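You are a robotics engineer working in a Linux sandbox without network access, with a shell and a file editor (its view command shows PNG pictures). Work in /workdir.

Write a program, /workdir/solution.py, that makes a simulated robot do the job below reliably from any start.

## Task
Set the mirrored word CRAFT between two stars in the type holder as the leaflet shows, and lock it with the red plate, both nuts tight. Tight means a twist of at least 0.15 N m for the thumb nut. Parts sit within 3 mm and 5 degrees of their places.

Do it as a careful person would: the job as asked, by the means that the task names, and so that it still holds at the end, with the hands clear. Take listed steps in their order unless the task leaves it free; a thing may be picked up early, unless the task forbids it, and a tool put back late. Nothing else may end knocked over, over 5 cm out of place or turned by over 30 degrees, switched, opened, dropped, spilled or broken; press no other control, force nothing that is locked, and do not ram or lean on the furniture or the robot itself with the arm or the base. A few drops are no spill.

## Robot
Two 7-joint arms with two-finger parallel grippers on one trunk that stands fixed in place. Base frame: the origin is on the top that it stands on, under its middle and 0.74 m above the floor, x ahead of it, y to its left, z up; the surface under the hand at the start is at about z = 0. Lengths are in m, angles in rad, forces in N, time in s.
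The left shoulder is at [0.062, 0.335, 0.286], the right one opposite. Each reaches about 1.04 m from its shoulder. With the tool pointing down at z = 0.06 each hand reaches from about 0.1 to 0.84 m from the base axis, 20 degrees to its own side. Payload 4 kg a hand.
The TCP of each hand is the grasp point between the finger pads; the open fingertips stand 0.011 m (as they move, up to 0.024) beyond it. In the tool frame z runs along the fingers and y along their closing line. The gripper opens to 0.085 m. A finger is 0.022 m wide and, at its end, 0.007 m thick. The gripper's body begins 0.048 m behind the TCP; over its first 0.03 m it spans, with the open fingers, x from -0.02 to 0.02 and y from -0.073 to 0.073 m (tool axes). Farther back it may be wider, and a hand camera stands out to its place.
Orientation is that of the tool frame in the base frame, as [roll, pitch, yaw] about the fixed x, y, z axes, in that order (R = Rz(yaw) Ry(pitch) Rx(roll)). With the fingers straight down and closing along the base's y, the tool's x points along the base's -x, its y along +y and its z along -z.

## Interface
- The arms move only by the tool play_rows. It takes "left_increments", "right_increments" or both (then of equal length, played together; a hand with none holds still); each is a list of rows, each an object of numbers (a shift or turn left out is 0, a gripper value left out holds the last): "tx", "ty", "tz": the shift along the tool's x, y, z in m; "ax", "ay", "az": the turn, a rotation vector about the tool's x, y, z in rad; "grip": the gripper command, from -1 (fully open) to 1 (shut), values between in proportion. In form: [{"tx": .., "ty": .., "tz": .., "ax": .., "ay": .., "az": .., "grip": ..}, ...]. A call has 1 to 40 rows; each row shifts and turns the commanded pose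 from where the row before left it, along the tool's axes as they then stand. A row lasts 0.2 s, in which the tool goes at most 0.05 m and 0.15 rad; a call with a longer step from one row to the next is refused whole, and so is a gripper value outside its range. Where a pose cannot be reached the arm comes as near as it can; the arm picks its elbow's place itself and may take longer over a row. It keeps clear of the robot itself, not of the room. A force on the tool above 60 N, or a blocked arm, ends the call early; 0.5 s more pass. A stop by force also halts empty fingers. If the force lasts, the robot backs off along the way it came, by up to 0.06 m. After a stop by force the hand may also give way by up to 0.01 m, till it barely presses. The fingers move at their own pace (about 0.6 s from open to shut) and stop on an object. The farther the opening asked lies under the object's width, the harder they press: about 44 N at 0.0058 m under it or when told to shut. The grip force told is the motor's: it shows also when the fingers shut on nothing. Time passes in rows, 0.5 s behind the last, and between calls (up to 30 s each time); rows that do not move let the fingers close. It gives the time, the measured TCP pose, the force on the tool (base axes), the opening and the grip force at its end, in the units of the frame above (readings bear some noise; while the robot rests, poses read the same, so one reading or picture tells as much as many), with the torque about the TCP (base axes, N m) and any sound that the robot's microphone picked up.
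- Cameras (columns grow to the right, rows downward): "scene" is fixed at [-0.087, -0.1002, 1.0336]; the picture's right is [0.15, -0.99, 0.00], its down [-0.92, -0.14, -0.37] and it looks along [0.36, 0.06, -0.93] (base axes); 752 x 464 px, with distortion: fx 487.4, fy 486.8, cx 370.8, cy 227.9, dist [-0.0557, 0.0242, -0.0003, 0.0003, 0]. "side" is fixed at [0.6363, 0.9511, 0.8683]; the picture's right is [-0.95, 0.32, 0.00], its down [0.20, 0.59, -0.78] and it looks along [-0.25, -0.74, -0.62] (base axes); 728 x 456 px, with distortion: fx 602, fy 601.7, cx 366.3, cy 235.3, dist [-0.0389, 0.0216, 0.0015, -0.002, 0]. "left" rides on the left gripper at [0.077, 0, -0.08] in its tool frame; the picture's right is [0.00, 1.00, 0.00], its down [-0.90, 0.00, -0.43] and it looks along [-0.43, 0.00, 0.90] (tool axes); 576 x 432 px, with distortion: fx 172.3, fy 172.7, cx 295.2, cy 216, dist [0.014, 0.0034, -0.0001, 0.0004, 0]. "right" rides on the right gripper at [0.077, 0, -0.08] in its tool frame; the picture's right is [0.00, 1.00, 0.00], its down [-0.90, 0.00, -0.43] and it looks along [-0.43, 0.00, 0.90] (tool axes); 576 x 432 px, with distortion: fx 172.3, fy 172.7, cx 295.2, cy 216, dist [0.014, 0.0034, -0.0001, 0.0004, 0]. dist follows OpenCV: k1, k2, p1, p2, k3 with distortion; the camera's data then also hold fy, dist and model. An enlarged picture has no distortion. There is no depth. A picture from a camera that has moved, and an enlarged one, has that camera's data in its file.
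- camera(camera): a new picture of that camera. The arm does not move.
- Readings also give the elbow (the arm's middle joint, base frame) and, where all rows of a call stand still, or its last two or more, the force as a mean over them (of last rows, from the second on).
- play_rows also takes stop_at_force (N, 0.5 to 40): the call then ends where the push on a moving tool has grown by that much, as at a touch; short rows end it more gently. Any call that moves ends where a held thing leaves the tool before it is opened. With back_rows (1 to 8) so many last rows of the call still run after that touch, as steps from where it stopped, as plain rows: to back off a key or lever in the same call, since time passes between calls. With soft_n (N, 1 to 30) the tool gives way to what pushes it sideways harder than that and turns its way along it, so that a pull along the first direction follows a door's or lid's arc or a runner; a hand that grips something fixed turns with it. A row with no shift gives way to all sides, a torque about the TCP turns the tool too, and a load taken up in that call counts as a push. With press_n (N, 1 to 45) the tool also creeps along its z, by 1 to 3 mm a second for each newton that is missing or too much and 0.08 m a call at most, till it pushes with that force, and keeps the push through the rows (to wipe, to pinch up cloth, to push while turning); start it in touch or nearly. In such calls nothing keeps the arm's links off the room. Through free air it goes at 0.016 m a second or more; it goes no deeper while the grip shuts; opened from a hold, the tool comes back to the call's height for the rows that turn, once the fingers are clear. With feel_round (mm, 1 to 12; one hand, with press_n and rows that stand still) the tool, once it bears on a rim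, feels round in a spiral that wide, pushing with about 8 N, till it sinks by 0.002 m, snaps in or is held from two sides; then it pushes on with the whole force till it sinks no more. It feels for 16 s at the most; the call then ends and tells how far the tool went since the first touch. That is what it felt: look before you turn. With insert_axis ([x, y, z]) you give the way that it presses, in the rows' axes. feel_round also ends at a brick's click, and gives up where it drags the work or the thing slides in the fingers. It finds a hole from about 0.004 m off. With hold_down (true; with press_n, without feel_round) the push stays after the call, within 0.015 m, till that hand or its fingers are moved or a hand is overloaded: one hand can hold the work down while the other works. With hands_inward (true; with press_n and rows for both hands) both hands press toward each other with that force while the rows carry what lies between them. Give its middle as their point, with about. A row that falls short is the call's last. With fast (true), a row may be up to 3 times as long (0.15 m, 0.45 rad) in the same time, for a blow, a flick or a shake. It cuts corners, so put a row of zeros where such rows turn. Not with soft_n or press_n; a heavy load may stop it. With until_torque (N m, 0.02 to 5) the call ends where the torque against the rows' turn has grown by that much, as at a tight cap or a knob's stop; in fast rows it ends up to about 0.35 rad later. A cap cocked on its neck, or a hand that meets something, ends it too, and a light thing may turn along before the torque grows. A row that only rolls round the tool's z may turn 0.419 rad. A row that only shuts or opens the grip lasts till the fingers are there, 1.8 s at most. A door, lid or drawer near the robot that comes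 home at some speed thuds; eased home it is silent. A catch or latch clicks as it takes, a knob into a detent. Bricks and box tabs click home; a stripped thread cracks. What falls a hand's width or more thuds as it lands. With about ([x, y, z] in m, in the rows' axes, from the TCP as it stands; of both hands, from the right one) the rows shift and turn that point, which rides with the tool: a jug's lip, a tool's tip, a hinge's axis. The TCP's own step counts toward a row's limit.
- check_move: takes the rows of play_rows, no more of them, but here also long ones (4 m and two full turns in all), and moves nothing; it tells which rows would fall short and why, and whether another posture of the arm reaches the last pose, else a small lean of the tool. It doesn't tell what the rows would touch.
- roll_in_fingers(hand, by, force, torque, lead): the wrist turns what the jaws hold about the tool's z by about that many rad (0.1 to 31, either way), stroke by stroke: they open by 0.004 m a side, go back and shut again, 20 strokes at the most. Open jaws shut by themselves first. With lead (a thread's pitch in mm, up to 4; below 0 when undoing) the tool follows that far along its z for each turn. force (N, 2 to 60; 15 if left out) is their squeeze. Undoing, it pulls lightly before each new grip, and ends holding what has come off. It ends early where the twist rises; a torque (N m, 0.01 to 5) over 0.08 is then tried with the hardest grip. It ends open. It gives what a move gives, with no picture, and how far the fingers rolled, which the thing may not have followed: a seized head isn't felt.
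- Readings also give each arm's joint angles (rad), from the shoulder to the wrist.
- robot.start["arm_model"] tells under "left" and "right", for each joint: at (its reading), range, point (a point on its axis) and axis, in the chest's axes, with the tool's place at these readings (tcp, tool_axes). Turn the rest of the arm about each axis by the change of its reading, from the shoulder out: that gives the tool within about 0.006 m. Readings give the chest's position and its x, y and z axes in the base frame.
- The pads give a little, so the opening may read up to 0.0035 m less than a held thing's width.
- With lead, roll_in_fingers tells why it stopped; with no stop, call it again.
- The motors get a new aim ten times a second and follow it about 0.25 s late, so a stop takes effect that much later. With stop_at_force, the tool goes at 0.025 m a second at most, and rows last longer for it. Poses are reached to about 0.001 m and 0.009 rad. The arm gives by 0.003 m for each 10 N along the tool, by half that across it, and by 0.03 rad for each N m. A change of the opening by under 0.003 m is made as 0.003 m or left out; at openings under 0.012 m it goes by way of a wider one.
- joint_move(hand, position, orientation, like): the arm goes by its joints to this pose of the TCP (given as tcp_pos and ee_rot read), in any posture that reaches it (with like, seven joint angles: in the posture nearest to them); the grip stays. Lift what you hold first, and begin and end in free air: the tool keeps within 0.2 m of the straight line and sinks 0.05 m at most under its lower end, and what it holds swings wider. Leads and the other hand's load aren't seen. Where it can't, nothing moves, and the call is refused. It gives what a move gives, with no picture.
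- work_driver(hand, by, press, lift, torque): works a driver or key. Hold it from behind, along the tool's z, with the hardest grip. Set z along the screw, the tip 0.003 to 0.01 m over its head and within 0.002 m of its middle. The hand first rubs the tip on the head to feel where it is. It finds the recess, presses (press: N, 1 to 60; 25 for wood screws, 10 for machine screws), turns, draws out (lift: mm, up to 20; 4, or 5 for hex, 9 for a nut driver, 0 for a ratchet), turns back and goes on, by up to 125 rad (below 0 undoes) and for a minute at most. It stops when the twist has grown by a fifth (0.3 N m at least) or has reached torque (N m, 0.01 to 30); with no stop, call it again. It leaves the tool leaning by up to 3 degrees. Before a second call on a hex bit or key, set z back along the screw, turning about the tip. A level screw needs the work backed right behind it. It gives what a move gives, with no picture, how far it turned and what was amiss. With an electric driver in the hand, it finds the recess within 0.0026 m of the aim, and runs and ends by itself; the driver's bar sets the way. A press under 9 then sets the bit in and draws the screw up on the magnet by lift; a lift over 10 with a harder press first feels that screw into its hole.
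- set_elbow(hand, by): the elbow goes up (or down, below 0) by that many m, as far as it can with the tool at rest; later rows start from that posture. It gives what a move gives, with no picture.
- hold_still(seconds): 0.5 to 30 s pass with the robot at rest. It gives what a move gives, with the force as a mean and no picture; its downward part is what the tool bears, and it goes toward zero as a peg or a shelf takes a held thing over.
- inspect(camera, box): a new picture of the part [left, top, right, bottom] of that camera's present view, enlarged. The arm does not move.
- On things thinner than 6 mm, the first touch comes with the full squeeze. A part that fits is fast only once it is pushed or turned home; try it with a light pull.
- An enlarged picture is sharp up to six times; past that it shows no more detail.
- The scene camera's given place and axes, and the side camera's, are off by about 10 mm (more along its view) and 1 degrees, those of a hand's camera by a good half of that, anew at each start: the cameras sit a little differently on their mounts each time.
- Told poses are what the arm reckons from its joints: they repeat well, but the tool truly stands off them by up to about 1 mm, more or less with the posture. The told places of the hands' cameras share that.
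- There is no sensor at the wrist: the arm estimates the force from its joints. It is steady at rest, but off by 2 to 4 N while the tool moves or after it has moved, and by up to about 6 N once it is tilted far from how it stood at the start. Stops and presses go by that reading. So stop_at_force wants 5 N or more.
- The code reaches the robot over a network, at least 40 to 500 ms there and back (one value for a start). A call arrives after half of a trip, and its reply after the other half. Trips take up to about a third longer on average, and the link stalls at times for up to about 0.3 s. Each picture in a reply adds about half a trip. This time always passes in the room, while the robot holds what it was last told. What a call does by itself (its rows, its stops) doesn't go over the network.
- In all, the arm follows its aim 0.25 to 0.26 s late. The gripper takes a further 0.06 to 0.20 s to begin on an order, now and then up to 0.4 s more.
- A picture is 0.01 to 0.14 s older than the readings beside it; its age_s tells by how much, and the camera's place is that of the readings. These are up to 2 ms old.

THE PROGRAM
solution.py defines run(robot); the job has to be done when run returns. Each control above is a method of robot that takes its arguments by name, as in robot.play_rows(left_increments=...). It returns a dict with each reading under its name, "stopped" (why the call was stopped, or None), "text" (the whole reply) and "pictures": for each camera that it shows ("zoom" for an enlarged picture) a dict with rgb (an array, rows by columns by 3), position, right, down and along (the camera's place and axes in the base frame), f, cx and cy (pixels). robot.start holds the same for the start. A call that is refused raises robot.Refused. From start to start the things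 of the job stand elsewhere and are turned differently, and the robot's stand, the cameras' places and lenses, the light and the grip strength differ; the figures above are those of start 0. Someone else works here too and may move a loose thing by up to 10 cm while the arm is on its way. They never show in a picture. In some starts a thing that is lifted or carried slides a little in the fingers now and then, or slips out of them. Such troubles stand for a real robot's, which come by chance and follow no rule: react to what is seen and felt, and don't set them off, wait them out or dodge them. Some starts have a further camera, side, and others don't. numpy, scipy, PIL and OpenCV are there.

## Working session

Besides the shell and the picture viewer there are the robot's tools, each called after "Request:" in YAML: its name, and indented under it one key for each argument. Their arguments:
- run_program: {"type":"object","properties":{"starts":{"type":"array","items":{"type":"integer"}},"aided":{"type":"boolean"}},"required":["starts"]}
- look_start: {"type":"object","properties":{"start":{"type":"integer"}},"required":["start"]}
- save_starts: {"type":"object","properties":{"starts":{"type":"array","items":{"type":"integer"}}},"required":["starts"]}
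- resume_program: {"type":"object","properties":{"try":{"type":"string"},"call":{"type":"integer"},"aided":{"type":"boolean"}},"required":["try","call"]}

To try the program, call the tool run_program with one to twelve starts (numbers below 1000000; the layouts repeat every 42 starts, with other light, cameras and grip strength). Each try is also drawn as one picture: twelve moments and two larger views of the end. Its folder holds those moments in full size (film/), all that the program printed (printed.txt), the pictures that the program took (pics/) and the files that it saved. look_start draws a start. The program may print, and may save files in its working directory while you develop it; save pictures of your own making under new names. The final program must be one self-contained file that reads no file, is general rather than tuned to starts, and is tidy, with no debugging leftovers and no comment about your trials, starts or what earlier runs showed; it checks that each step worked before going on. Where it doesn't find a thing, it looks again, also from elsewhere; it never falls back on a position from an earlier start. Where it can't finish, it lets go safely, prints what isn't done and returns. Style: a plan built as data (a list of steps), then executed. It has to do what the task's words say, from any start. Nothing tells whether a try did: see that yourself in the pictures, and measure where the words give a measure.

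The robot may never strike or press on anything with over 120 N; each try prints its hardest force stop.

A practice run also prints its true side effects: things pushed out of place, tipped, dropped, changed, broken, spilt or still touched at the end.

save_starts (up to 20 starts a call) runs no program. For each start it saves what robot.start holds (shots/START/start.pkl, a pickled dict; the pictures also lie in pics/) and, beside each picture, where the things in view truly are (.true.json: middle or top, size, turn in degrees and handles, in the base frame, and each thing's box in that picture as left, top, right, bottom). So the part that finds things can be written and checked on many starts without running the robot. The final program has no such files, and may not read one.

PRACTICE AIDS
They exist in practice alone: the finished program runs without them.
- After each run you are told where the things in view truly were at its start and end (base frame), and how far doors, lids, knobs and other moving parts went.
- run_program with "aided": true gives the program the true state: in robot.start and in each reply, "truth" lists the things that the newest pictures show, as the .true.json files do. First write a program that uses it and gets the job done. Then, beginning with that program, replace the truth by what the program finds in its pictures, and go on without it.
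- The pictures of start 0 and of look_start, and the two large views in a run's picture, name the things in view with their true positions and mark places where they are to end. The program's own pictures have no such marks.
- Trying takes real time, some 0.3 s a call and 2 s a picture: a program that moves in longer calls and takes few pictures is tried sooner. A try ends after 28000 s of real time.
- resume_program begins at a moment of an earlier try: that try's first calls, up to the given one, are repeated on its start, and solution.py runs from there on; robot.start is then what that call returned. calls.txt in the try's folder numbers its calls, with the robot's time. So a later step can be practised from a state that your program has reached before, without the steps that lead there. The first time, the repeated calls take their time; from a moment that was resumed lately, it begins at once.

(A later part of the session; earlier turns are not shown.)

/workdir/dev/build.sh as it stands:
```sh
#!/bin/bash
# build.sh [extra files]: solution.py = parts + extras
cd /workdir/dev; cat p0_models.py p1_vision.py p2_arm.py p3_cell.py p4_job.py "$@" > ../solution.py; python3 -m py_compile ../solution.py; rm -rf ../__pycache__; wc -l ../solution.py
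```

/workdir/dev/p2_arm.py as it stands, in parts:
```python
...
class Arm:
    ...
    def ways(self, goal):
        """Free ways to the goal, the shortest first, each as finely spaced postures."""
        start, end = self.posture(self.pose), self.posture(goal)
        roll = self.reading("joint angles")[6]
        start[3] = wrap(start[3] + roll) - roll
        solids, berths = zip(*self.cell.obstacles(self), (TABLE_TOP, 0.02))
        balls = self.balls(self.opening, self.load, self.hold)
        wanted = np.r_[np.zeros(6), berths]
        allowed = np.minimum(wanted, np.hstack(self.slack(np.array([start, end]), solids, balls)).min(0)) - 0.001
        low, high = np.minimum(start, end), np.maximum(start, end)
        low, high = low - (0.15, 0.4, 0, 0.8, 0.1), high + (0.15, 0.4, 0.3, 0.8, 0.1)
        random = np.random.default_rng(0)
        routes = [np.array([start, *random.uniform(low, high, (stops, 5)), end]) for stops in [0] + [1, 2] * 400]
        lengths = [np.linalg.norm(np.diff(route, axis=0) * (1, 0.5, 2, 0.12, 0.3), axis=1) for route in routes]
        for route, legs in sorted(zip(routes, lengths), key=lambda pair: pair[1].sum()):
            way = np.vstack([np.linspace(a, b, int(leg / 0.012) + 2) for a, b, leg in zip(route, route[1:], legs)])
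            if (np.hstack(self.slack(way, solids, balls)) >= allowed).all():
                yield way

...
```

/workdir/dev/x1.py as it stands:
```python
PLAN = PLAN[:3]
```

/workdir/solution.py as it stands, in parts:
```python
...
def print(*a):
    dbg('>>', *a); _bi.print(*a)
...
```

Request:
run_program:
  starts: [0]

```text
start 0: the program ran to its end; ended at 14 s after 18 calls; force stops 0; side effects: none; picture: runs/010_start0/film.png
truly, at the start (base frame, m): type holder middle [0.239, -0.086, 0.019], turned -173.0 degrees; star type block middle [0.339, 0.111, 0.014], turned 58.0 degrees; letter t type block middle [0.279, 0.048, 0.014], turned -157.0 degrees; letter f type block middle [0.327, 0.289, 0.014], turned 39.0 degrees; letter a type block middle [0.336, 0.032, 0.014], turned 11.0 degrees; letter r type block middle [0.364, 0.36, 0.014], turned 128.0 degrees; letter c type block middle [0.17, 0.001, 0.014], turned -129.0 degrees; star type block middle [0.206, 0.171, 0.014], turned -134.0 degrees; keeper plate middle [0.342, -0.312, 0.015], turned -107.0 degrees; thumb nut middle [0.15, -0.177, 0.006], turned -32.0 degrees; thumb nut middle [0.195, -0.255, 0.006], turned -55.0 degrees; leaflet middle [0.592, 0.034, 0.133], turned -88.0 degrees; plate rest middle [0.342, -0.312, 0.006], turned -107.0 degrees; letter l type block middle [0.34, 0.22, 0.014], turned -87.0 degrees; eraser middle [0.67, -0.55, 0.006], turned -104.0 degrees; letter k type block middle [0.27, 0.16, 0.014], turned -93.0 degrees
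truly, at the end (base frame, m): type holder middle [0.239, -0.086, 0.019], turned -173.0 degrees; star type block middle [0.339, 0.111, 0.014], turned 58.0 degrees; letter t type block middle [0.279, 0.048, 0.014], turned -157.0 degrees; letter f type block middle [0.327, 0.289, 0.014], turned 39.0 degrees; letter a type block middle [0.336, 0.032, 0.014], turned 11.0 degrees; letter r type block middle [0.364, 0.36, 0.014], turned 128.0 degrees; letter c type block middle [0.17, 0.001, 0.014], turned -129.0 degrees; star type block middle [0.206, 0.171, 0.014], turned -134.0 degrees; keeper plate middle [0.342, -0.312, 0.015], turned -107.0 degrees; thumb nut middle [0.15, -0.177, 0.006], turned -32.0 degrees; thumb nut middle [0.195, -0.255, 0.006], turned -55.0 degrees; leaflet middle [0.592, 0.034, 0.133], turned -88.0 degrees; plate rest middle [0.342, -0.312, 0.006], turned -107.0 degrees; letter l type block middle [0.34, 0.22, 0.014], turned -87.0 degrees; eraser middle [0.67, -0.55, 0.006], turned -104.0 degrees; letter k type block middle [0.27, 0.16, 0.014], turned -93.0 degrees
Setback in 'find the parts': the right arm finds no free way
Setback in 'find the parts': the right arm finds no free way
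Setback in 'find the parts': the right arm finds no free way
Not done: find the parts; set block 1, *; set block 2, T
real time 15, sim 13, calls 18, pictures 0
```

```bash
cd /workdir; head -30 runs/010_start0/dbg.txt; wc -l dev/p*.py; python3 - <<'E'
import pickle
s,L=pickle.load(open('/workdir/runs/010_start0/log.pkl','rb'))
for n,k,r in L[:6]:
    print(n,len(list(k.values())[0]),r['text'][:700]); print()
E
```

```text
[  0   0   0.0] find_leaflet 0.84 (572.8 26.4 0.0|-88.3) 
[  0   0   0.0] find_leaflet 0.74 (568.8 24.1 0.0|-88.3) 
[  1   0   3.0] straight False (540.5 53.3 340.0|-180.0) err [-0.10 -0.60 0.70|-0.0 0.0 2.2] F [0.2, -0.8, 0.5] 
[  2   0   3.9] straight False (442.8 -430.0 340.0|-179.9) err [-0.00 0.40 -0.20|0.0 -2.0 -0.0] F [0.0, -1.3, -1.2] 
[  3   0   3.9] check right hand would fall short: row 8, 9, 10, 11, 12, 13, 14, 15, 16, 17 (row 8: joint 6, 7 at its end (1 is at the shoulder); short by 0.012 m and 0.209 rad; another posture of the arm reaches the last pose)
[  4   0   3.9] check right hand would fall short: row 8, 9, 10, 11, 12, 13, 14, 15, 16, 17 (row 8: joint 6, 7 at its end (1 is at the shoulder); short by 0.006 m and 0.122 rad; another posture of the arm reaches the last pose)
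[  5   0   3.9] check right hand would fall short: row 7, 8, 9, 10, 11, 12, 13, 14, 15, 16, 17 (row 7: joint 6, 7 at its end (1 is at the shoulder); short by 0.008 m and 0.087 rad; another posture of the arm reaches the last pose)
[  6   0   3.9] check right hand would fall short: row 8, 9, 10, 11, 12, 13, 14, 15, 16, 17 (row 8: joint 6, 7 at its end (1 is at the shoulder); short by 0.002 m and 0.087 rad; another posture of the arm reaches the last pose)
[  6   0   3.9] >> Setback in 'find the parts': the right arm finds no free way
[  6   0   3.9] find_leaflet 0.84 (572.8 26.4 0.0|-88.3) 
[  6   0   3.9] find_leaflet 0.74 (568.8 24.1 0.0|-88.3) 
[  7   0   7.4] straight False (540.4 52.6 340.0|-180.0) err [-0.00 0.10 -0.50|0.0 0.0 0.0] F [0.0, -0.7, 0.2] 
[  8   0   8.3] straight False (442.7 -429.8 340.0|-179.9) err [-0.00 0.10 -0.70|0.0 -0.0 0.0] F [0.0, -1.3, -0.8] 
[  9   0   8.3] check right hand would fall short: row 8, 9, 10, 11, 12, 13, 14, 15, 16, 17 (row 8: joint 6, 7 at its end (1 is at the shoulder); short by 0.012 m and 0.209 rad; another posture of the arm reaches the last pose)
[ 10   0   8.3] check right hand would fall short: row 8, 9, 10, 11, 12, 13, 14, 15, 16, 17 (row 8: joint 6, 7 at its end (1 is at the shoulder); short by 0.005 m and 0.122 rad; another posture of the arm reaches the last pose)
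[ 11   0   8.3] check right hand would fall short: row 7, 8, 9, 10, 11, 12, 13, 14, 15, 16, 17 (row 7: joint 6, 7 at its end (1 is at the shoulder); short by 0.008 m and 0.087 rad; another posture of the arm reaches the last pose)
[ 12   0   8.3] check right hand would fall short: row 8, 9, 10, 11, 12, 13, 14, 15, 16, 17 (row 8: joint 6, 7 at its end (1 is at the shoulder); short by 0.002 m and 0.087 rad; another posture of the arm reaches the last pose)
[ 12   0   8.3] >> Setback in 'find the parts': the right arm finds no free way
[ 12   0   8.3] find_leaflet 0.84 (572.8 26.4 0.0|-88.3) 
[ 12   0   8.3] find_leaflet 0.74 (568.8 24.1 0.0|-88.3) 
[ 13   0  11.8] straight False (540.4 52.8 340.0|-180.0) err [0.00 -0.00 -0.40|0.0 0.0 0.0] F [0.2, -0.9, 0.2] 
[ 14   0  12.8] straight False (442.7 -429.8 340.0|-179.9) err [0.20 -0.10 0.50|0.0 -0.0 0.0] F [0.2, -0.8, 0.1] 
[ 15   0  12.8] check right hand would fall short: row 8, 9, 10, 11, 12, 13, 14, 15, 16, 17 (row 8: joint 6, 7 at its end (1 is at the shoulder); short by 0.013 m and 0.209 rad; another posture of the arm reaches the last pose)
[ 16   0  12.8] check right hand would fall short: row 8, 9, 10, 11, 12, 13, 14, 15, 16, 17 (row 8: joint 6, 7 at its end (1 is at the shoulder); short by 0.005 m and 0.122 rad; another posture of the arm reaches the last pose)
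[ 17   0  12.8] check right hand would fall short: row 7, 8, 9, 10, 11, 12, 13, 14, 15, 16, 17 (row 7: joint 6, 7 at its end (1 is at the shoulder); short by 0.008 m and 0.087 rad; another posture of the arm reaches the last pose)
[ 18   0  12.8] check right hand would fall short: row 8, 9, 10, 11, 12, 13, 14, 15, 16, 17 (row 8: joint 6, 7 at its end (1 is at the shoulder); short by 0.003 m and 0.087 rad; another posture of the arm reaches the last pose)
[ 18   0  12.8] >> Setback in 'find the parts': the right arm finds no free way
[ 18   0  12.8] >> Not done: find the parts; set block 1, *; set block 2, T
  235 dev/p0_models.py
  214 dev/p1_vision.py
  259 dev/p2_arm.py
  277 dev/p3_cell.py
  328 dev/p4_job.py
 1313 total
play_rows 2 time: 3.0
left_tcp_pos: [0.5406, 0.0527, 0.3393]
left_ee_rot: [-3.141, 0.0, 3.14]
left_wrist_force: [0.2, -0.8, 0.5]
left_wrist_torque: [0.11, 0.06, 0.01]
left_grip_width: 0.0853
left_finger_force: 0.1
left_joint angles: [0.349, 0.642, -0.401, 0.892, 0.237, 1.644, 2.484]
left_elbow: [0.297, 0.25, 0.624]
right_tcp_pos: [0.4428, -0.43, 0.3184]
right_ee_rot: [-3.142, 0.0, -3.14]
right_wrist_force: [-0.1, -0.1, 0.1]
right_wrist_torque: [0.01, -0.03, -0.02]
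right_grip_width: 0.0853
right_finger_force: 0.0
right_joint angles: [0.536, 0.305, 1.072, 1.606, -0.272, 1.393, -2.576]
right_elbow: [0.1781, -0.27, 0.6851]
left joints allow a turn about the tool's z of: [0.698, -6.109]
chest position: [-0.0

play_rows 1 time: 3.9
left_tcp_pos: [0.5404, 0.0526, 0.3393]
left_ee_rot: [-3.141, 0.0, -3.141]
left_wrist_force: [0.1, -0.7, 0.6]
left_wrist_torque: [0.1, 0.04, 0.03]
left_grip_width: 0.0853
left_finger_force: 0.1
left_joint angles: [0.349, 0.642, -0.401, 0.89, 0.237, 1.646, 2.484]
left_elbow: [0.297, 0.25, 0.624]
right_tcp_pos: [0.4428, -0.4296, 0.3402]
right_ee_rot: [-3.142, 0.002, -3.14]
right_wrist_force: [0.0, -1.3, -1.2]
right_wrist_torque: [0.33, 0.08, 0.06]
right_grip_width: 0.0853
right_finger_force: 0.1
right_joint angles: [0.541, 0.291, 1.077, 1.548, -0.257, 1.454, -2.592]
right_elbow: [0.1731, -0.2729, 0.6871]
right joints allow a turn about the tool's z of: [1.222, -5.934]
chest position: 

check_move 17 right hand would fall short: row 8, 9, 10, 11, 12, 13, 14, 15, 16, 17 (row 8: joint 6, 7 at its end (1 is at the shoulder); short by 0.012 m and 0.209 rad; another posture of the arm reaches the last pose)

check_move 17 right hand would fall short: row 8, 9, 10, 11, 12, 13, 14, 15, 16, 17 (row 8: joint 6, 7 at its end (1 is at the shoulder); short by 0.006 m and 0.122 rad; another posture of the arm reaches the last pose)

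check_move 17 right hand would fall short: row 7, 8, 9, 10, 11, 12, 13, 14, 15, 16, 17 (row 7: joint 6, 7 at its end (1 is at the shoulder); short by 0.008 m and 0.087 rad; another posture of the arm reaches the last pose)

check_move 17 right hand would fall short: row 8, 9, 10, 11, 12, 13, 14, 15, 16, 17 (row 8: joint 6, 7 at its end (1 is at the shoulder); short by 0.002 m and 0.087 rad; another posture of the arm reaches the last pose)
```

```bash
cd /workdir; sed -i 's/roll = self.reading("joint angles")\[6\]/roll = self.reading("joint angles")[6] * self.outward/' dev/p2_arm.py; dev/build.sh hook.py x1.py
```

```text
1374 ../solution.py
```

Request:
run_program:
  starts: [0]

```text
start 0: the program ran to its end; ended at 300 s after 193 calls; force stops 0; side effects: none; picture: runs/011_start0/film.png
truly, at the start (base frame, m): type holder middle [0.239, -0.086, 0.019], turned -173.0 degrees; star type block middle [0.339, 0.111, 0.014], turned 58.0 degrees; letter t type block middle [0.279, 0.048, 0.014], turned -157.0 degrees; letter f type block middle [0.327, 0.289, 0.014], turned 39.0 degrees; letter a type block middle [0.336, 0.032, 0.014], turned 11.0 degrees; letter r type block middle [0.364, 0.36, 0.014], turned 128.0 degrees; letter c type block middle [0.17, 0.001, 0.014], turned -129.0 degrees; star type block middle [0.206, 0.171, 0.014], turned -134.0 degrees; keeper plate middle [0.342, -0.312, 0.015], turned -107.0 degrees; thumb nut middle [0.15, -0.177, 0.006], turned -32.0 degrees; thumb nut middle [0.195, -0.255, 0.006], turned -55.0 degrees; leaflet middle [0.592, 0.034, 0.133], turned -88.0 degrees; plate rest middle [0.342, -0.312, 0.006], turned -107.0 degrees; letter l type block middle [0.34, 0.22, 0.014],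 turned -87.0 degrees; eraser middle [0.67, -0.55, 0.006], turned -104.0 degrees; letter k type block middle [0.27, 0.16, 0.014], turned -93.0 degrees
truly, at the end (base frame, m): type holder middle [0.239, -0.086, 0.019], turned -173.0 degrees; star type block middle [0.339, 0.111, 0.014], turned 58.0 degrees; letter t type block middle [0.279, 0.048, 0.014], turned -157.0 degrees; letter f type block middle [0.327, 0.289, 0.014], turned 39.0 degrees; letter a type block middle [0.336, 0.032, 0.014], turned 11.0 degrees; letter r type block middle [0.364, 0.36, 0.014], turned 128.0 degrees; letter c type block middle [0.17, 0.001, 0.014], turned -129.0 degrees; star type block middle [0.206, 0.171, 0.014], turned -134.0 degrees; keeper plate middle [0.342, -0.312, 0.015], turned -107.0 degrees; thumb nut middle [0.15, -0.177, 0.006], turned -32.0 degrees; thumb nut middle [0.195, -0.255, 0.006], turned -55.0 degrees; plate rest middle [0.342, -0.312, 0.006], turned -107.0 degrees
Setback in 'find the parts': not everything that is needed can be found
Setback in 'find the parts': not everything that is needed can be found
Setback in 'find the parts': not everything that is needed can be found
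Not done: find the parts; set block 1, *; set block 2, T
real time 231, sim 300, calls 193, pictures 67
```

```bash
cd /workdir; cat runs/011_start0/dbg.txt | cut -c1-220 | head -150; wc -l dev/p*.py
```

```text
[  0   0   0.0] find_leaflet 0.84 (572.8 26.4 0.0|-88.3) 
[  0   0   0.0] find_leaflet 0.74 (568.8 24.1 0.0|-88.3) 
[  1   0   2.4] straight False (540.5 53.3 340.0|-180.0) err [-0.10 -0.60 0.30|-0.0 0.0 2.2] F [-0.8, -1.4, -0.2] 
[  2   0   3.3] straight False (442.8 -430.0 340.0|-179.9) err [-0.00 0.50 -0.10|0.0 -2.0 -0.0] F [0.3, -0.2, -1.2] 
[  4   0   7.8] travel right (246.5 -565.0 340.0|-51.6) err [0.13 0.97 -0.10|1.6 -1.0 1.0] j [ 0.1  -0.08  0.95  1.8   0.06  1.39 -0.06] 
[  6   0  16.3] travel left (400.0 180.0 340.0|91.7) err [-0.09 -0.40 0.40|-3.6 -3.0 -4.0] j [ 0.77  0.14  0.42  1.61 -0.06  1.4  -1.94] (4.7s)
[  7   1  16.3] search plate 0.77 (342.1 -303.7 12.0|-107.2) 
[  7   1  16.3] search holder 0.57 (455.8 519.3 0.0|-118.9) 
[  7   1  16.3] spots small thing 10 
[  7   1  16.3] spots nut 1 
[  8   2  16.3] search nut 0.26 (174.9 3.6 0.0|-0.0) 
[  8   2  16.3] search C 0.47 (170.9 0.8 0.0|-127.5) 
[  8   2  16.3] recognise small thing 0.00 (176.4 7.3 0.0|-0.0) 
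[  9   3  16.3] search nut 0.35 (211.9 170.3 0.0|-0.0) 
[  9   3  16.3] search L 0.46 (223.0 161.8 0.0|-35.0) 
[  9   3  16.3] recognise small thing 0.00 (207.4 170.3 0.0|-0.0) 
[ 10   4  16.3] search nut 0.23 (342.0 116.5 0.0|-0.0) 
[ 10   4  16.3] search * 0.58 (336.8 111.0 0.0|57.5) 
[ 10   4  16.3] fit sup 0.72 n [(34, 36)] (336.6 110.3 0.1|-86.0) d[0.61 -0.25 0.13|0.4 0.3 9.3] 
[ 10   4  16.3] fit sup 0.64 n [(30, 36)] (336.5 110.3 0.1|-13.4) d[-0.08 -0.74 0.08|-0.2 0.0 19.7] 
[ 10   4  16.3] fit sup 0.72 n [(35, 36)] (336.6 110.1 -0.2|58.0) d[-0.82 -0.22 -0.16|-0.8 0.8 9.0] 
[ 10   4  16.3] fit sup 0.64 n [(30, 36)] (336.6 110.3 0.1|130.8) d[-0.36 0.54 0.14|-0.4 -0.2 22.7] 
[ 10   4  16.3] fit sup 0.75 n [(33, 36)] (336.7 110.3 0.1|-157.5) d[0.35 0.55 0.09|-0.0 0.4 17.4] 
[ 10   4  16.3] recognise * 0.75 (336.7 110.3 0.0|-157.5) 
[ 11   5  16.3] search nut 0.25 (339.1 39.2 0.0|-0.0) 
[ 11   5  16.3] search A 0.57 (334.7 32.6 0.0|10.0) 
[ 11   5  16.3] fit sup 0.76 n [(46, 46)] (334.5 32.1 -0.3|11.4) d[-0.29 -0.55 -0.34|-0.0 0.8 23.8] 
[ 11   5  16.3] recognise A 0.76 (334.5 32.1 0.0|11.4) 
[ 12   6  16.3] search nut 0.34 (276.7 159.5 0.0|-0.0) 
[ 12   6  16.3] search K 0.62 (269.2 158.3 0.0|-92.5) 
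[ 12   6  16.3] fit sup 0.70 n [(50, 50)] (268.8 158.0 -0.1|-92.4) d[0.29 -0.37 -0.13|0.5 -0.8 1.8] 
[ 12   6  16.3] recognise K 0.70 (268.8 158.0 0.0|-92.4) 
[ 13   7  16.3] search nut 0.30 (283.0 50.3 0.0|-0.0) 
[ 13   7  16.3] search T 0.57 (278.0 48.0 0.0|-157.5) 
[ 13   7  16.3] fit sup 0.68 n [(40, 40)] (277.9 47.5 -0.2|-156.8) d[0.25 0.40 -0.22|0.2 -0.6 12.0] 
[ 13   7  16.3] recognise T 0.68 (277.9 47.5 0.0|-156.8) 
[ 14   8  16.3] search nut 0.21 (375.0 373.9 0.0|-0.0) 
[ 14   8  16.3] search R 0.69 (361.1 354.8 0.0|130.0) 
[ 14   8  16.3] fit sup 0.70 n [(59, 61)] (360.9 355.4 -0.5|127.0) d[0.63 -0.24 -0.53|-0.9 -0.8 -53.0] 
[ 14   8  16.3] recognise R 0.70 (360.9 355.4 0.0|127.0) 
[ 15   9  16.3] search nut 0.26 (329.9 282.8 0.0|-0.0) 
[ 15   9  16.3] search F 0.71 (325.4 284.5 0.0|40.0) 
[ 15   9  16.3] fit sup 0.75 n [(39, 40)] (325.1 284.7 -0.2|39.2) d[-0.17 0.38 -0.21|0.5 -0.2 -13.5] 
[ 15   9  16.3] recognise F 0.75 (325.1 284.7 0.0|39.2) 
[ 16  10  16.3] search nut 0.32 (346.2 223.1 0.0|-0.0) 
[ 16  10  16.3] search L 0.73 (337.9 217.4 0.0|-87.5) 
[ 16  10  16.3] fit sup 0.78 n [(36, 36)] (337.7 217.3 -0.1|-86.6) d[0.03 -0.27 -0.14|0.2 -1.3 16.2] 
[ 16  10  16.3] recognise L 0.78 (337.7 217.3 0.0|-86.6) 
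[ 17  11  16.3] search nut 0.39 (85.9 -100.6 0.0|-0.0) 
[ 17  11  16.3] search L 0.55 (80.2 -105.6 0.0|-72.5) 
[ 17  11  16.3] recognise small thing 0.00 (83.7 -100.6 0.0|-0.0) 
[ 18  12  16.3] search nut 0.74 (198.5 -247.2 0.0|-0.0) 
[ 18  12  16.3] search T 0.51 (190.8 -236.2 0.0|-177.5) 
[ 18  12  16.3] fit sup 0.30 n [(14, 20)] (197.7 -248.1 0.1|0.0) d[-0.72 -0.86 0.06|-0.1 0.1 0.0] 
[ 18  12  16.3] recognise small thing 0.00 (196.2 -247.2 0.0|-0.0) 
[ 20  12  29.6] travel left (246.5 565.0 340.0|51.6) err [1.75 -0.22 -2.00|-1.6 -2.0 6.0] j [ 0.01 -0.06  0.87  1.78  0.04  1.4  -0.04] 
[ 22  12  33.3] travel right (400.0 -180.0 340.0|-91.7) err [0.35 1.59 1.00|-3.6 0.0 -5.0] j [ 0.8   0.15  0.46  1.61 -0.07  1.41 -1.93] 
[ 23  13  33.3] search holder 0.66 (-77.4 -132.2 0.0|6.4) 
[ 23  13  33.3] spots small thing 10 
[ 23  13  33.3] spots nut 3 
[ 24  14  33.3] search nut 0.79 (156.4 -180.4 0.0|-0.0) 
[ 24  14  33.3] search L 0.45 (179.8 -188.7 0.0|12.5) 
[ 24  14  33.3] fit sup 0.50 n [(14, 20)] (154.6 -180.3 -0.0|-0.0) d[-1.81 0.15 -0.01|-0.1 -0.0 0.0] 
[ 24  14  33.3] recognise nut 0.50 (154.6 -180.3 0.0|-0.0) 
[ 26  14  39.0] travel right (246.5 -565.0 340.0|-51.6) err [-0.44 0.40 -0.50|-0.6 7.0 2.0] j [ 0.14 -0.1   0.97  1.8   0.08  1.39 -0.09] 
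[ 28  14  43.0] travel left (580.0 100.0 340.0|91.7) err [0.77 1.02 2.50|0.6 11.0 -4.0] j [ 0.72  0.72  0.8   0.84 -0.49  1.74 -1.75] 
[ 29  15  43.0] spots small thing 9 
[ 29  15  43.0] spots nut 2 
[ 31  15  47.5] travel left (246.5 565.0 340.0|51.6) err [1.51 -0.03 3.70|-4.6 -3.0 1.0] j [ 0.01 -0.06  0.88  1.8   0.04  1.38 -0.04] 
[ 33  15  51.4] travel right (580.0 -100.0 340.0|-91.7) err [-0.38 0.81 -0.50|0.4 4.0 -1.0] j [ 0.75  0.73  0.87  0.84 -0.54  1.75 -1.72] 
[ 34  16  51.4] spots small thing 7 
[ 34  16  51.4] spots nut 3 
[ 35  17  51.4] search nut 0.32 (357.2 310.1 0.0|-0.0) 
[ 35  17  51.4] search F 0.53 (368.0 348.9 0.0|87.5) 
[ 35  17  51.4] recognise small thing 0.00 (374.5 336.4 0.0|-0.0) 
[ 37  17  57.3] travel right (246.5 -565.0 340.0|-51.6) err [0.24 -1.11 2.20|3.6 -6.0 1.0] j [ 0.09 -0.07  0.95  1.8   0.05  1.39 -0.06] (3.2s)
[ 39  17  60.8] travel left (260.0 100.0 340.0|-0.0) err [-0.40 0.30 0.00|1.6 0.0 2.0] j [ 0.78 -0.01 -0.07  1.76  0.    1.39 -0.85] 
[ 40  18  60.8] spots small thing 9 
[ 40  18  60.8] spots nut 3 
[ 42  18  65.4] travel left (246.5 565.0 340.0|51.6) err [0.60 0.44 -0.10|1.6 0.0 1.0] j [ 0.07 -0.07  0.92  1.8   0.06  1.39 -0.06] 
[ 44  18  69.5] travel right (260.0 -100.0 340.0|-0.0) err [-0.80 1.00 1.60|-1.6 2.0 0.0] j [ 0.84 -0.01 -0.01  1.77  0.    1.38 -0.85] 
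[ 45  19  69.5] spots small thing 9 
[ 45  19  69.5] spots nut 2 
[ 47  19  74.0] travel right (246.5 -565.0 340.0|-51.6) err [0.04 -1.01 -0.40|-4.6 -3.0 -3.0] j [ 0.13 -0.07  0.96  1.79  0.07  1.4  -0.07] 
[ 49  19  79.0] travel left (420.0 20.0 340.0|-80.2) err [1.09 -0.42 0.00|0.4 -0.0 -7.0] j [ 0.84  0.4   0.2   1.26 -0.08  1.5   0.75] 
[ 50  20  79.0] spots small thing 9 
[ 50  20  79.0] spots nut 4 
[ 51  21  79.0] search nut 0.71 (198.2 213.9 0.0|-0.0) 
[ 51  21  79.0] search L 0.54 (219.2 195.6 0.0|7.5) 
[ 51  21  79.0] fit sup 0.08 n [(1, 12)] (197.8 214.6 0.0|-0.0) d[-0.36 0.70 0.02|-0.0 -0.0 0.0] 
[ 51  21  79.0] recognise small thing 0.00 (199.7 216.2 0.0|-0.0) 
[ 52  22  79.0] search nut 0.52 (188.5 267.3 0.0|-0.0) 
[ 52  22  79.0] search L 0.47 (207.3 267.0 0.0|52.5) 
[ 52  22  79.0] recognise small thing 0.00 (192.2 257.5 0.0|-0.0) 
[ 54  22  85.8] travel left (246.5 565.0 340.0|51.6) err [2.63 0.74 0.50|3.6 -2.0 3.0] j [ 0.01 -0.06  0.87  1.79  0.05  1.39 -0.04] 
[ 56  22  91.3] travel right (420.0 -20.0 340.0|80.2) err [-1.20 0.11 0.50|0.6 0.0 4.0] j [ 0.87  0.39  0.26  1.26 -0.1   1.5   0.78] (3.1s)
[ 57  23  91.3] spots small thing 7 
[ 57  23  91.3] spots nut 3 
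[ 59  23  97.2] travel right (246.5 -565.0 340.0|-51.6) err [1.86 -1.86 -0.20|-3.6 3.0 -5.0] j [ 0.07 -0.07  0.92  1.79  0.06  1.39 -0.06] (3.1s)
[ 61  23 100.5] travel left (330.0 360.0 340.0|-0.0) err [-1.30 -0.70 0.60|1.6 2.0 7.0] j [ 0.46 -0.12  0.5   1.86  0.06  1.39  0.04] 
[ 62  24 100.5] spots small thing 10 
[ 62  24 100.5] spots nut 6 
[ 63  25 100.5] search nut 0.10 (369.8 -184.3 0.0|-0.0) 
[ 63  25 100.5] search L 0.45 (394.2 -161.7 0.0|72.5) 
[ 63  25 100.5] recognise small thing 0.00 (381.8 -179.8 0.0|-0.0) 
[ 64  26 100.5] search nut 0.67 (97.5 178.3 0.0|-0.0) 
[ 64  26 100.5] search L 0.57 (120.1 196.1 0.0|87.5) 
[ 64  26 100.5] fit sup 0.14 n [(3, 14)] (99.8 180.4 -0.1|-0.0) d[2.25 2.11 -0.06|0.0 0.0 0.0] 
[ 64  26 100.5] recognise small thing 0.00 (98.3 181.3 0.0|-0.0) 
[ 65  27 100.5] search nut 0.52 (155.1 703.1 0.0|-0.0) 
[ 65  27 100.5] search L 0.50 (152.7 728.4 0.0|65.0) 
[ 65  27 100.5] recognise small thing 0.00 (154.4 706.1 0.0|-0.0) 
[ 66  28 100.5] search nut 0.53 (559.4 704.5 0.0|-0.0) 
[ 66  28 100.5] search T 0.58 (584.3 718.8 0.0|177.5) 
[ 66  28 100.5] fit sup 0.21 n [(6, 24)] (584.7 719.1 0.0|179.3) d[-0.33 -0.34 0.03|-0.1 -0.1 32.2] 
[ 66  28 100.5] recognise small thing 0.00 (562.4 707.5 0.0|-0.0) 
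[ 68  28 107.4] travel left (246.5 565.0 340.0|51.6) err [-0.78 0.13 0.40|5.6 -2.0 -6.0] j [ 0.05 -0.07  0.9   1.8   0.06  1.39 -0.07] 
[ 70  28 110.0] travel right (330.0 -360.0 340.0|-0.0) err [-0.20 -0.40 -0.60|-3.6 2.0 -5.0] j [ 0.48 -0.12  0.52  1.85  0.07  1.4   0.03] 
[ 71  29 110.0] spots small thing 7 
[ 71  29 110.0] spots nut 3 
[ 71  29 110.0] >> Setback in 'find the parts': not everything that is needed can be found
[ 71  29 110.0] find_leaflet 0.63 (568.7 23.4 0.0|-86.6) 
[ 71  29 110.0] find_leaflet 0.74 (568.8 24.1 0.0|-88.3) 
[ 72  29 112.8] straight False (246.2 563.9 340.0|51.9) err [0.00 0.00 0.40|0.0 -0.0 -0.0] F [0.5, -1.1, -0.7] 
[ 73  29 113.8] straight False (329.6 -359.8 340.0|0.1) err [0.00 -0.00 -0.70|-0.0 -0.0 0.0] F [0.9, -1.2, 0.1] 
[ 75  29 116.3] travel right (246.5 -565.0 340.0|-51.6) err [0.36 0.52 0.20|0.4 4.0 4.0] j [ 0.07 -0.08  0.92  1.8   0.06  1.39 -0.07] 
[ 77  29 120.0] travel left (400.0 180.0 340.0|91.7) err [0.52 -0.79 -1.80|-6.6 -5.0 -0.0] j [ 0.75  0.14  0.4   1.61 -0.06  1.4  -1.95] 
[ 78  30 120.0] spots small thing 9 
[ 78  30 120.0] spots nut 1 
[ 79  31 120.0] search nut 0.26 (175.1 3.4 0.0|-0.0) 
[ 79  31 120.0] search C 0.48 (170.9 0.7 0.0|-127.5) 
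[ 79  31 120.0] recognise small thing 0.00 (175.1 5.7 0.0|-0.0) 
[ 80  32 120.0] search nut 0.35 (212.0 170.2 0.0|-0.0) 
[ 80  32 120.0] search L 0.46 (223.0 162.0 0.0|-35.0) 
[ 80  32 120.0] recognise small thing 0.00 (209.7 168.7 0.0|-0.0) 
[ 81  33 120.0] search nut 0.74 (198.4 -247.3 0.0|-0.0) 
[ 81  33 120.0] search T 0.50 (190.4 -236.8 0.0|-177.5) 
[ 81  33 120.0] fit sup 0.40 n [(16, 20)] (197.5 -249.6 0.1|-0.0) d[-0.87 -2.30 0.15|-0.2 -0.1 0.0] 
[ 81  33 120.0] recognise small thing 0.00 (196.9 -248.8 0.0|-0.0) 
[ 83  33 126.5] travel left (246.5 565.0 340.0|51.6) err [0.69 1.51 -0.60|3.6 2.0 -3.0] j [ 0.01 -0.07  0.86  1.79  0.05  1.39 -0.07] 
[ 85  33 129.5] travel right (400.0 -180.0 340.0|-91.7) err [-0.89 0.43 -1.10|3.6 4.0 2.0] j [ 0.81  0.14  0.46  1.6  -0.06  1.41 -1.94] 
[ 86  34 129.5] spots small thing 9 
[ 86  34 129.5] spots nut 3 
[ 88  34 133.1] travel right (246.5 -565.0 340.0|-51.6) err [1.14 0.50 2.20|3.6 -9.0 2.0] j [ 0.03 -0.06  0.9   1.79  0.04  1.39 -0.04] 
[ 90  34 137.6] travel left (580.0 100.0 340.0|91.7) err [-0.10 -3.30 -1.50|3.6 -2.0 5.0] j [ 0.72  0.7   0.78  0.85 -0.48  1.73 -1.75] 
[ 91  35 137.6] spots small thing 9 
[ 91  35 137.6] spots nut 2 
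[ 93  35 142.8] travel left (246.5 565.0 340.0|51.6) err [-1.29 1.43 1.80|-5.6 0.0 -4.0] j [ 0.02 -0.07  0.87  1.8   0.05  1.38 -0.06] 
[ 95  35 146.8] travel right (580.0 -100.0 340.0|-91.7) err [-1.46 1.54 -0.10|1.6 7.0 -5.0] j [ 0.74  0.72  0.83  0.85 -0.51  1.74 -1.74] 
[ 96  36 146.8] spots small thing 7 
  235 dev/p0_models.py
  214 dev/p1_vision.py
  259 dev/p2_arm.py
  277 dev/p3_cell.py
  328 dev/p4_job.py
 1313 total
```

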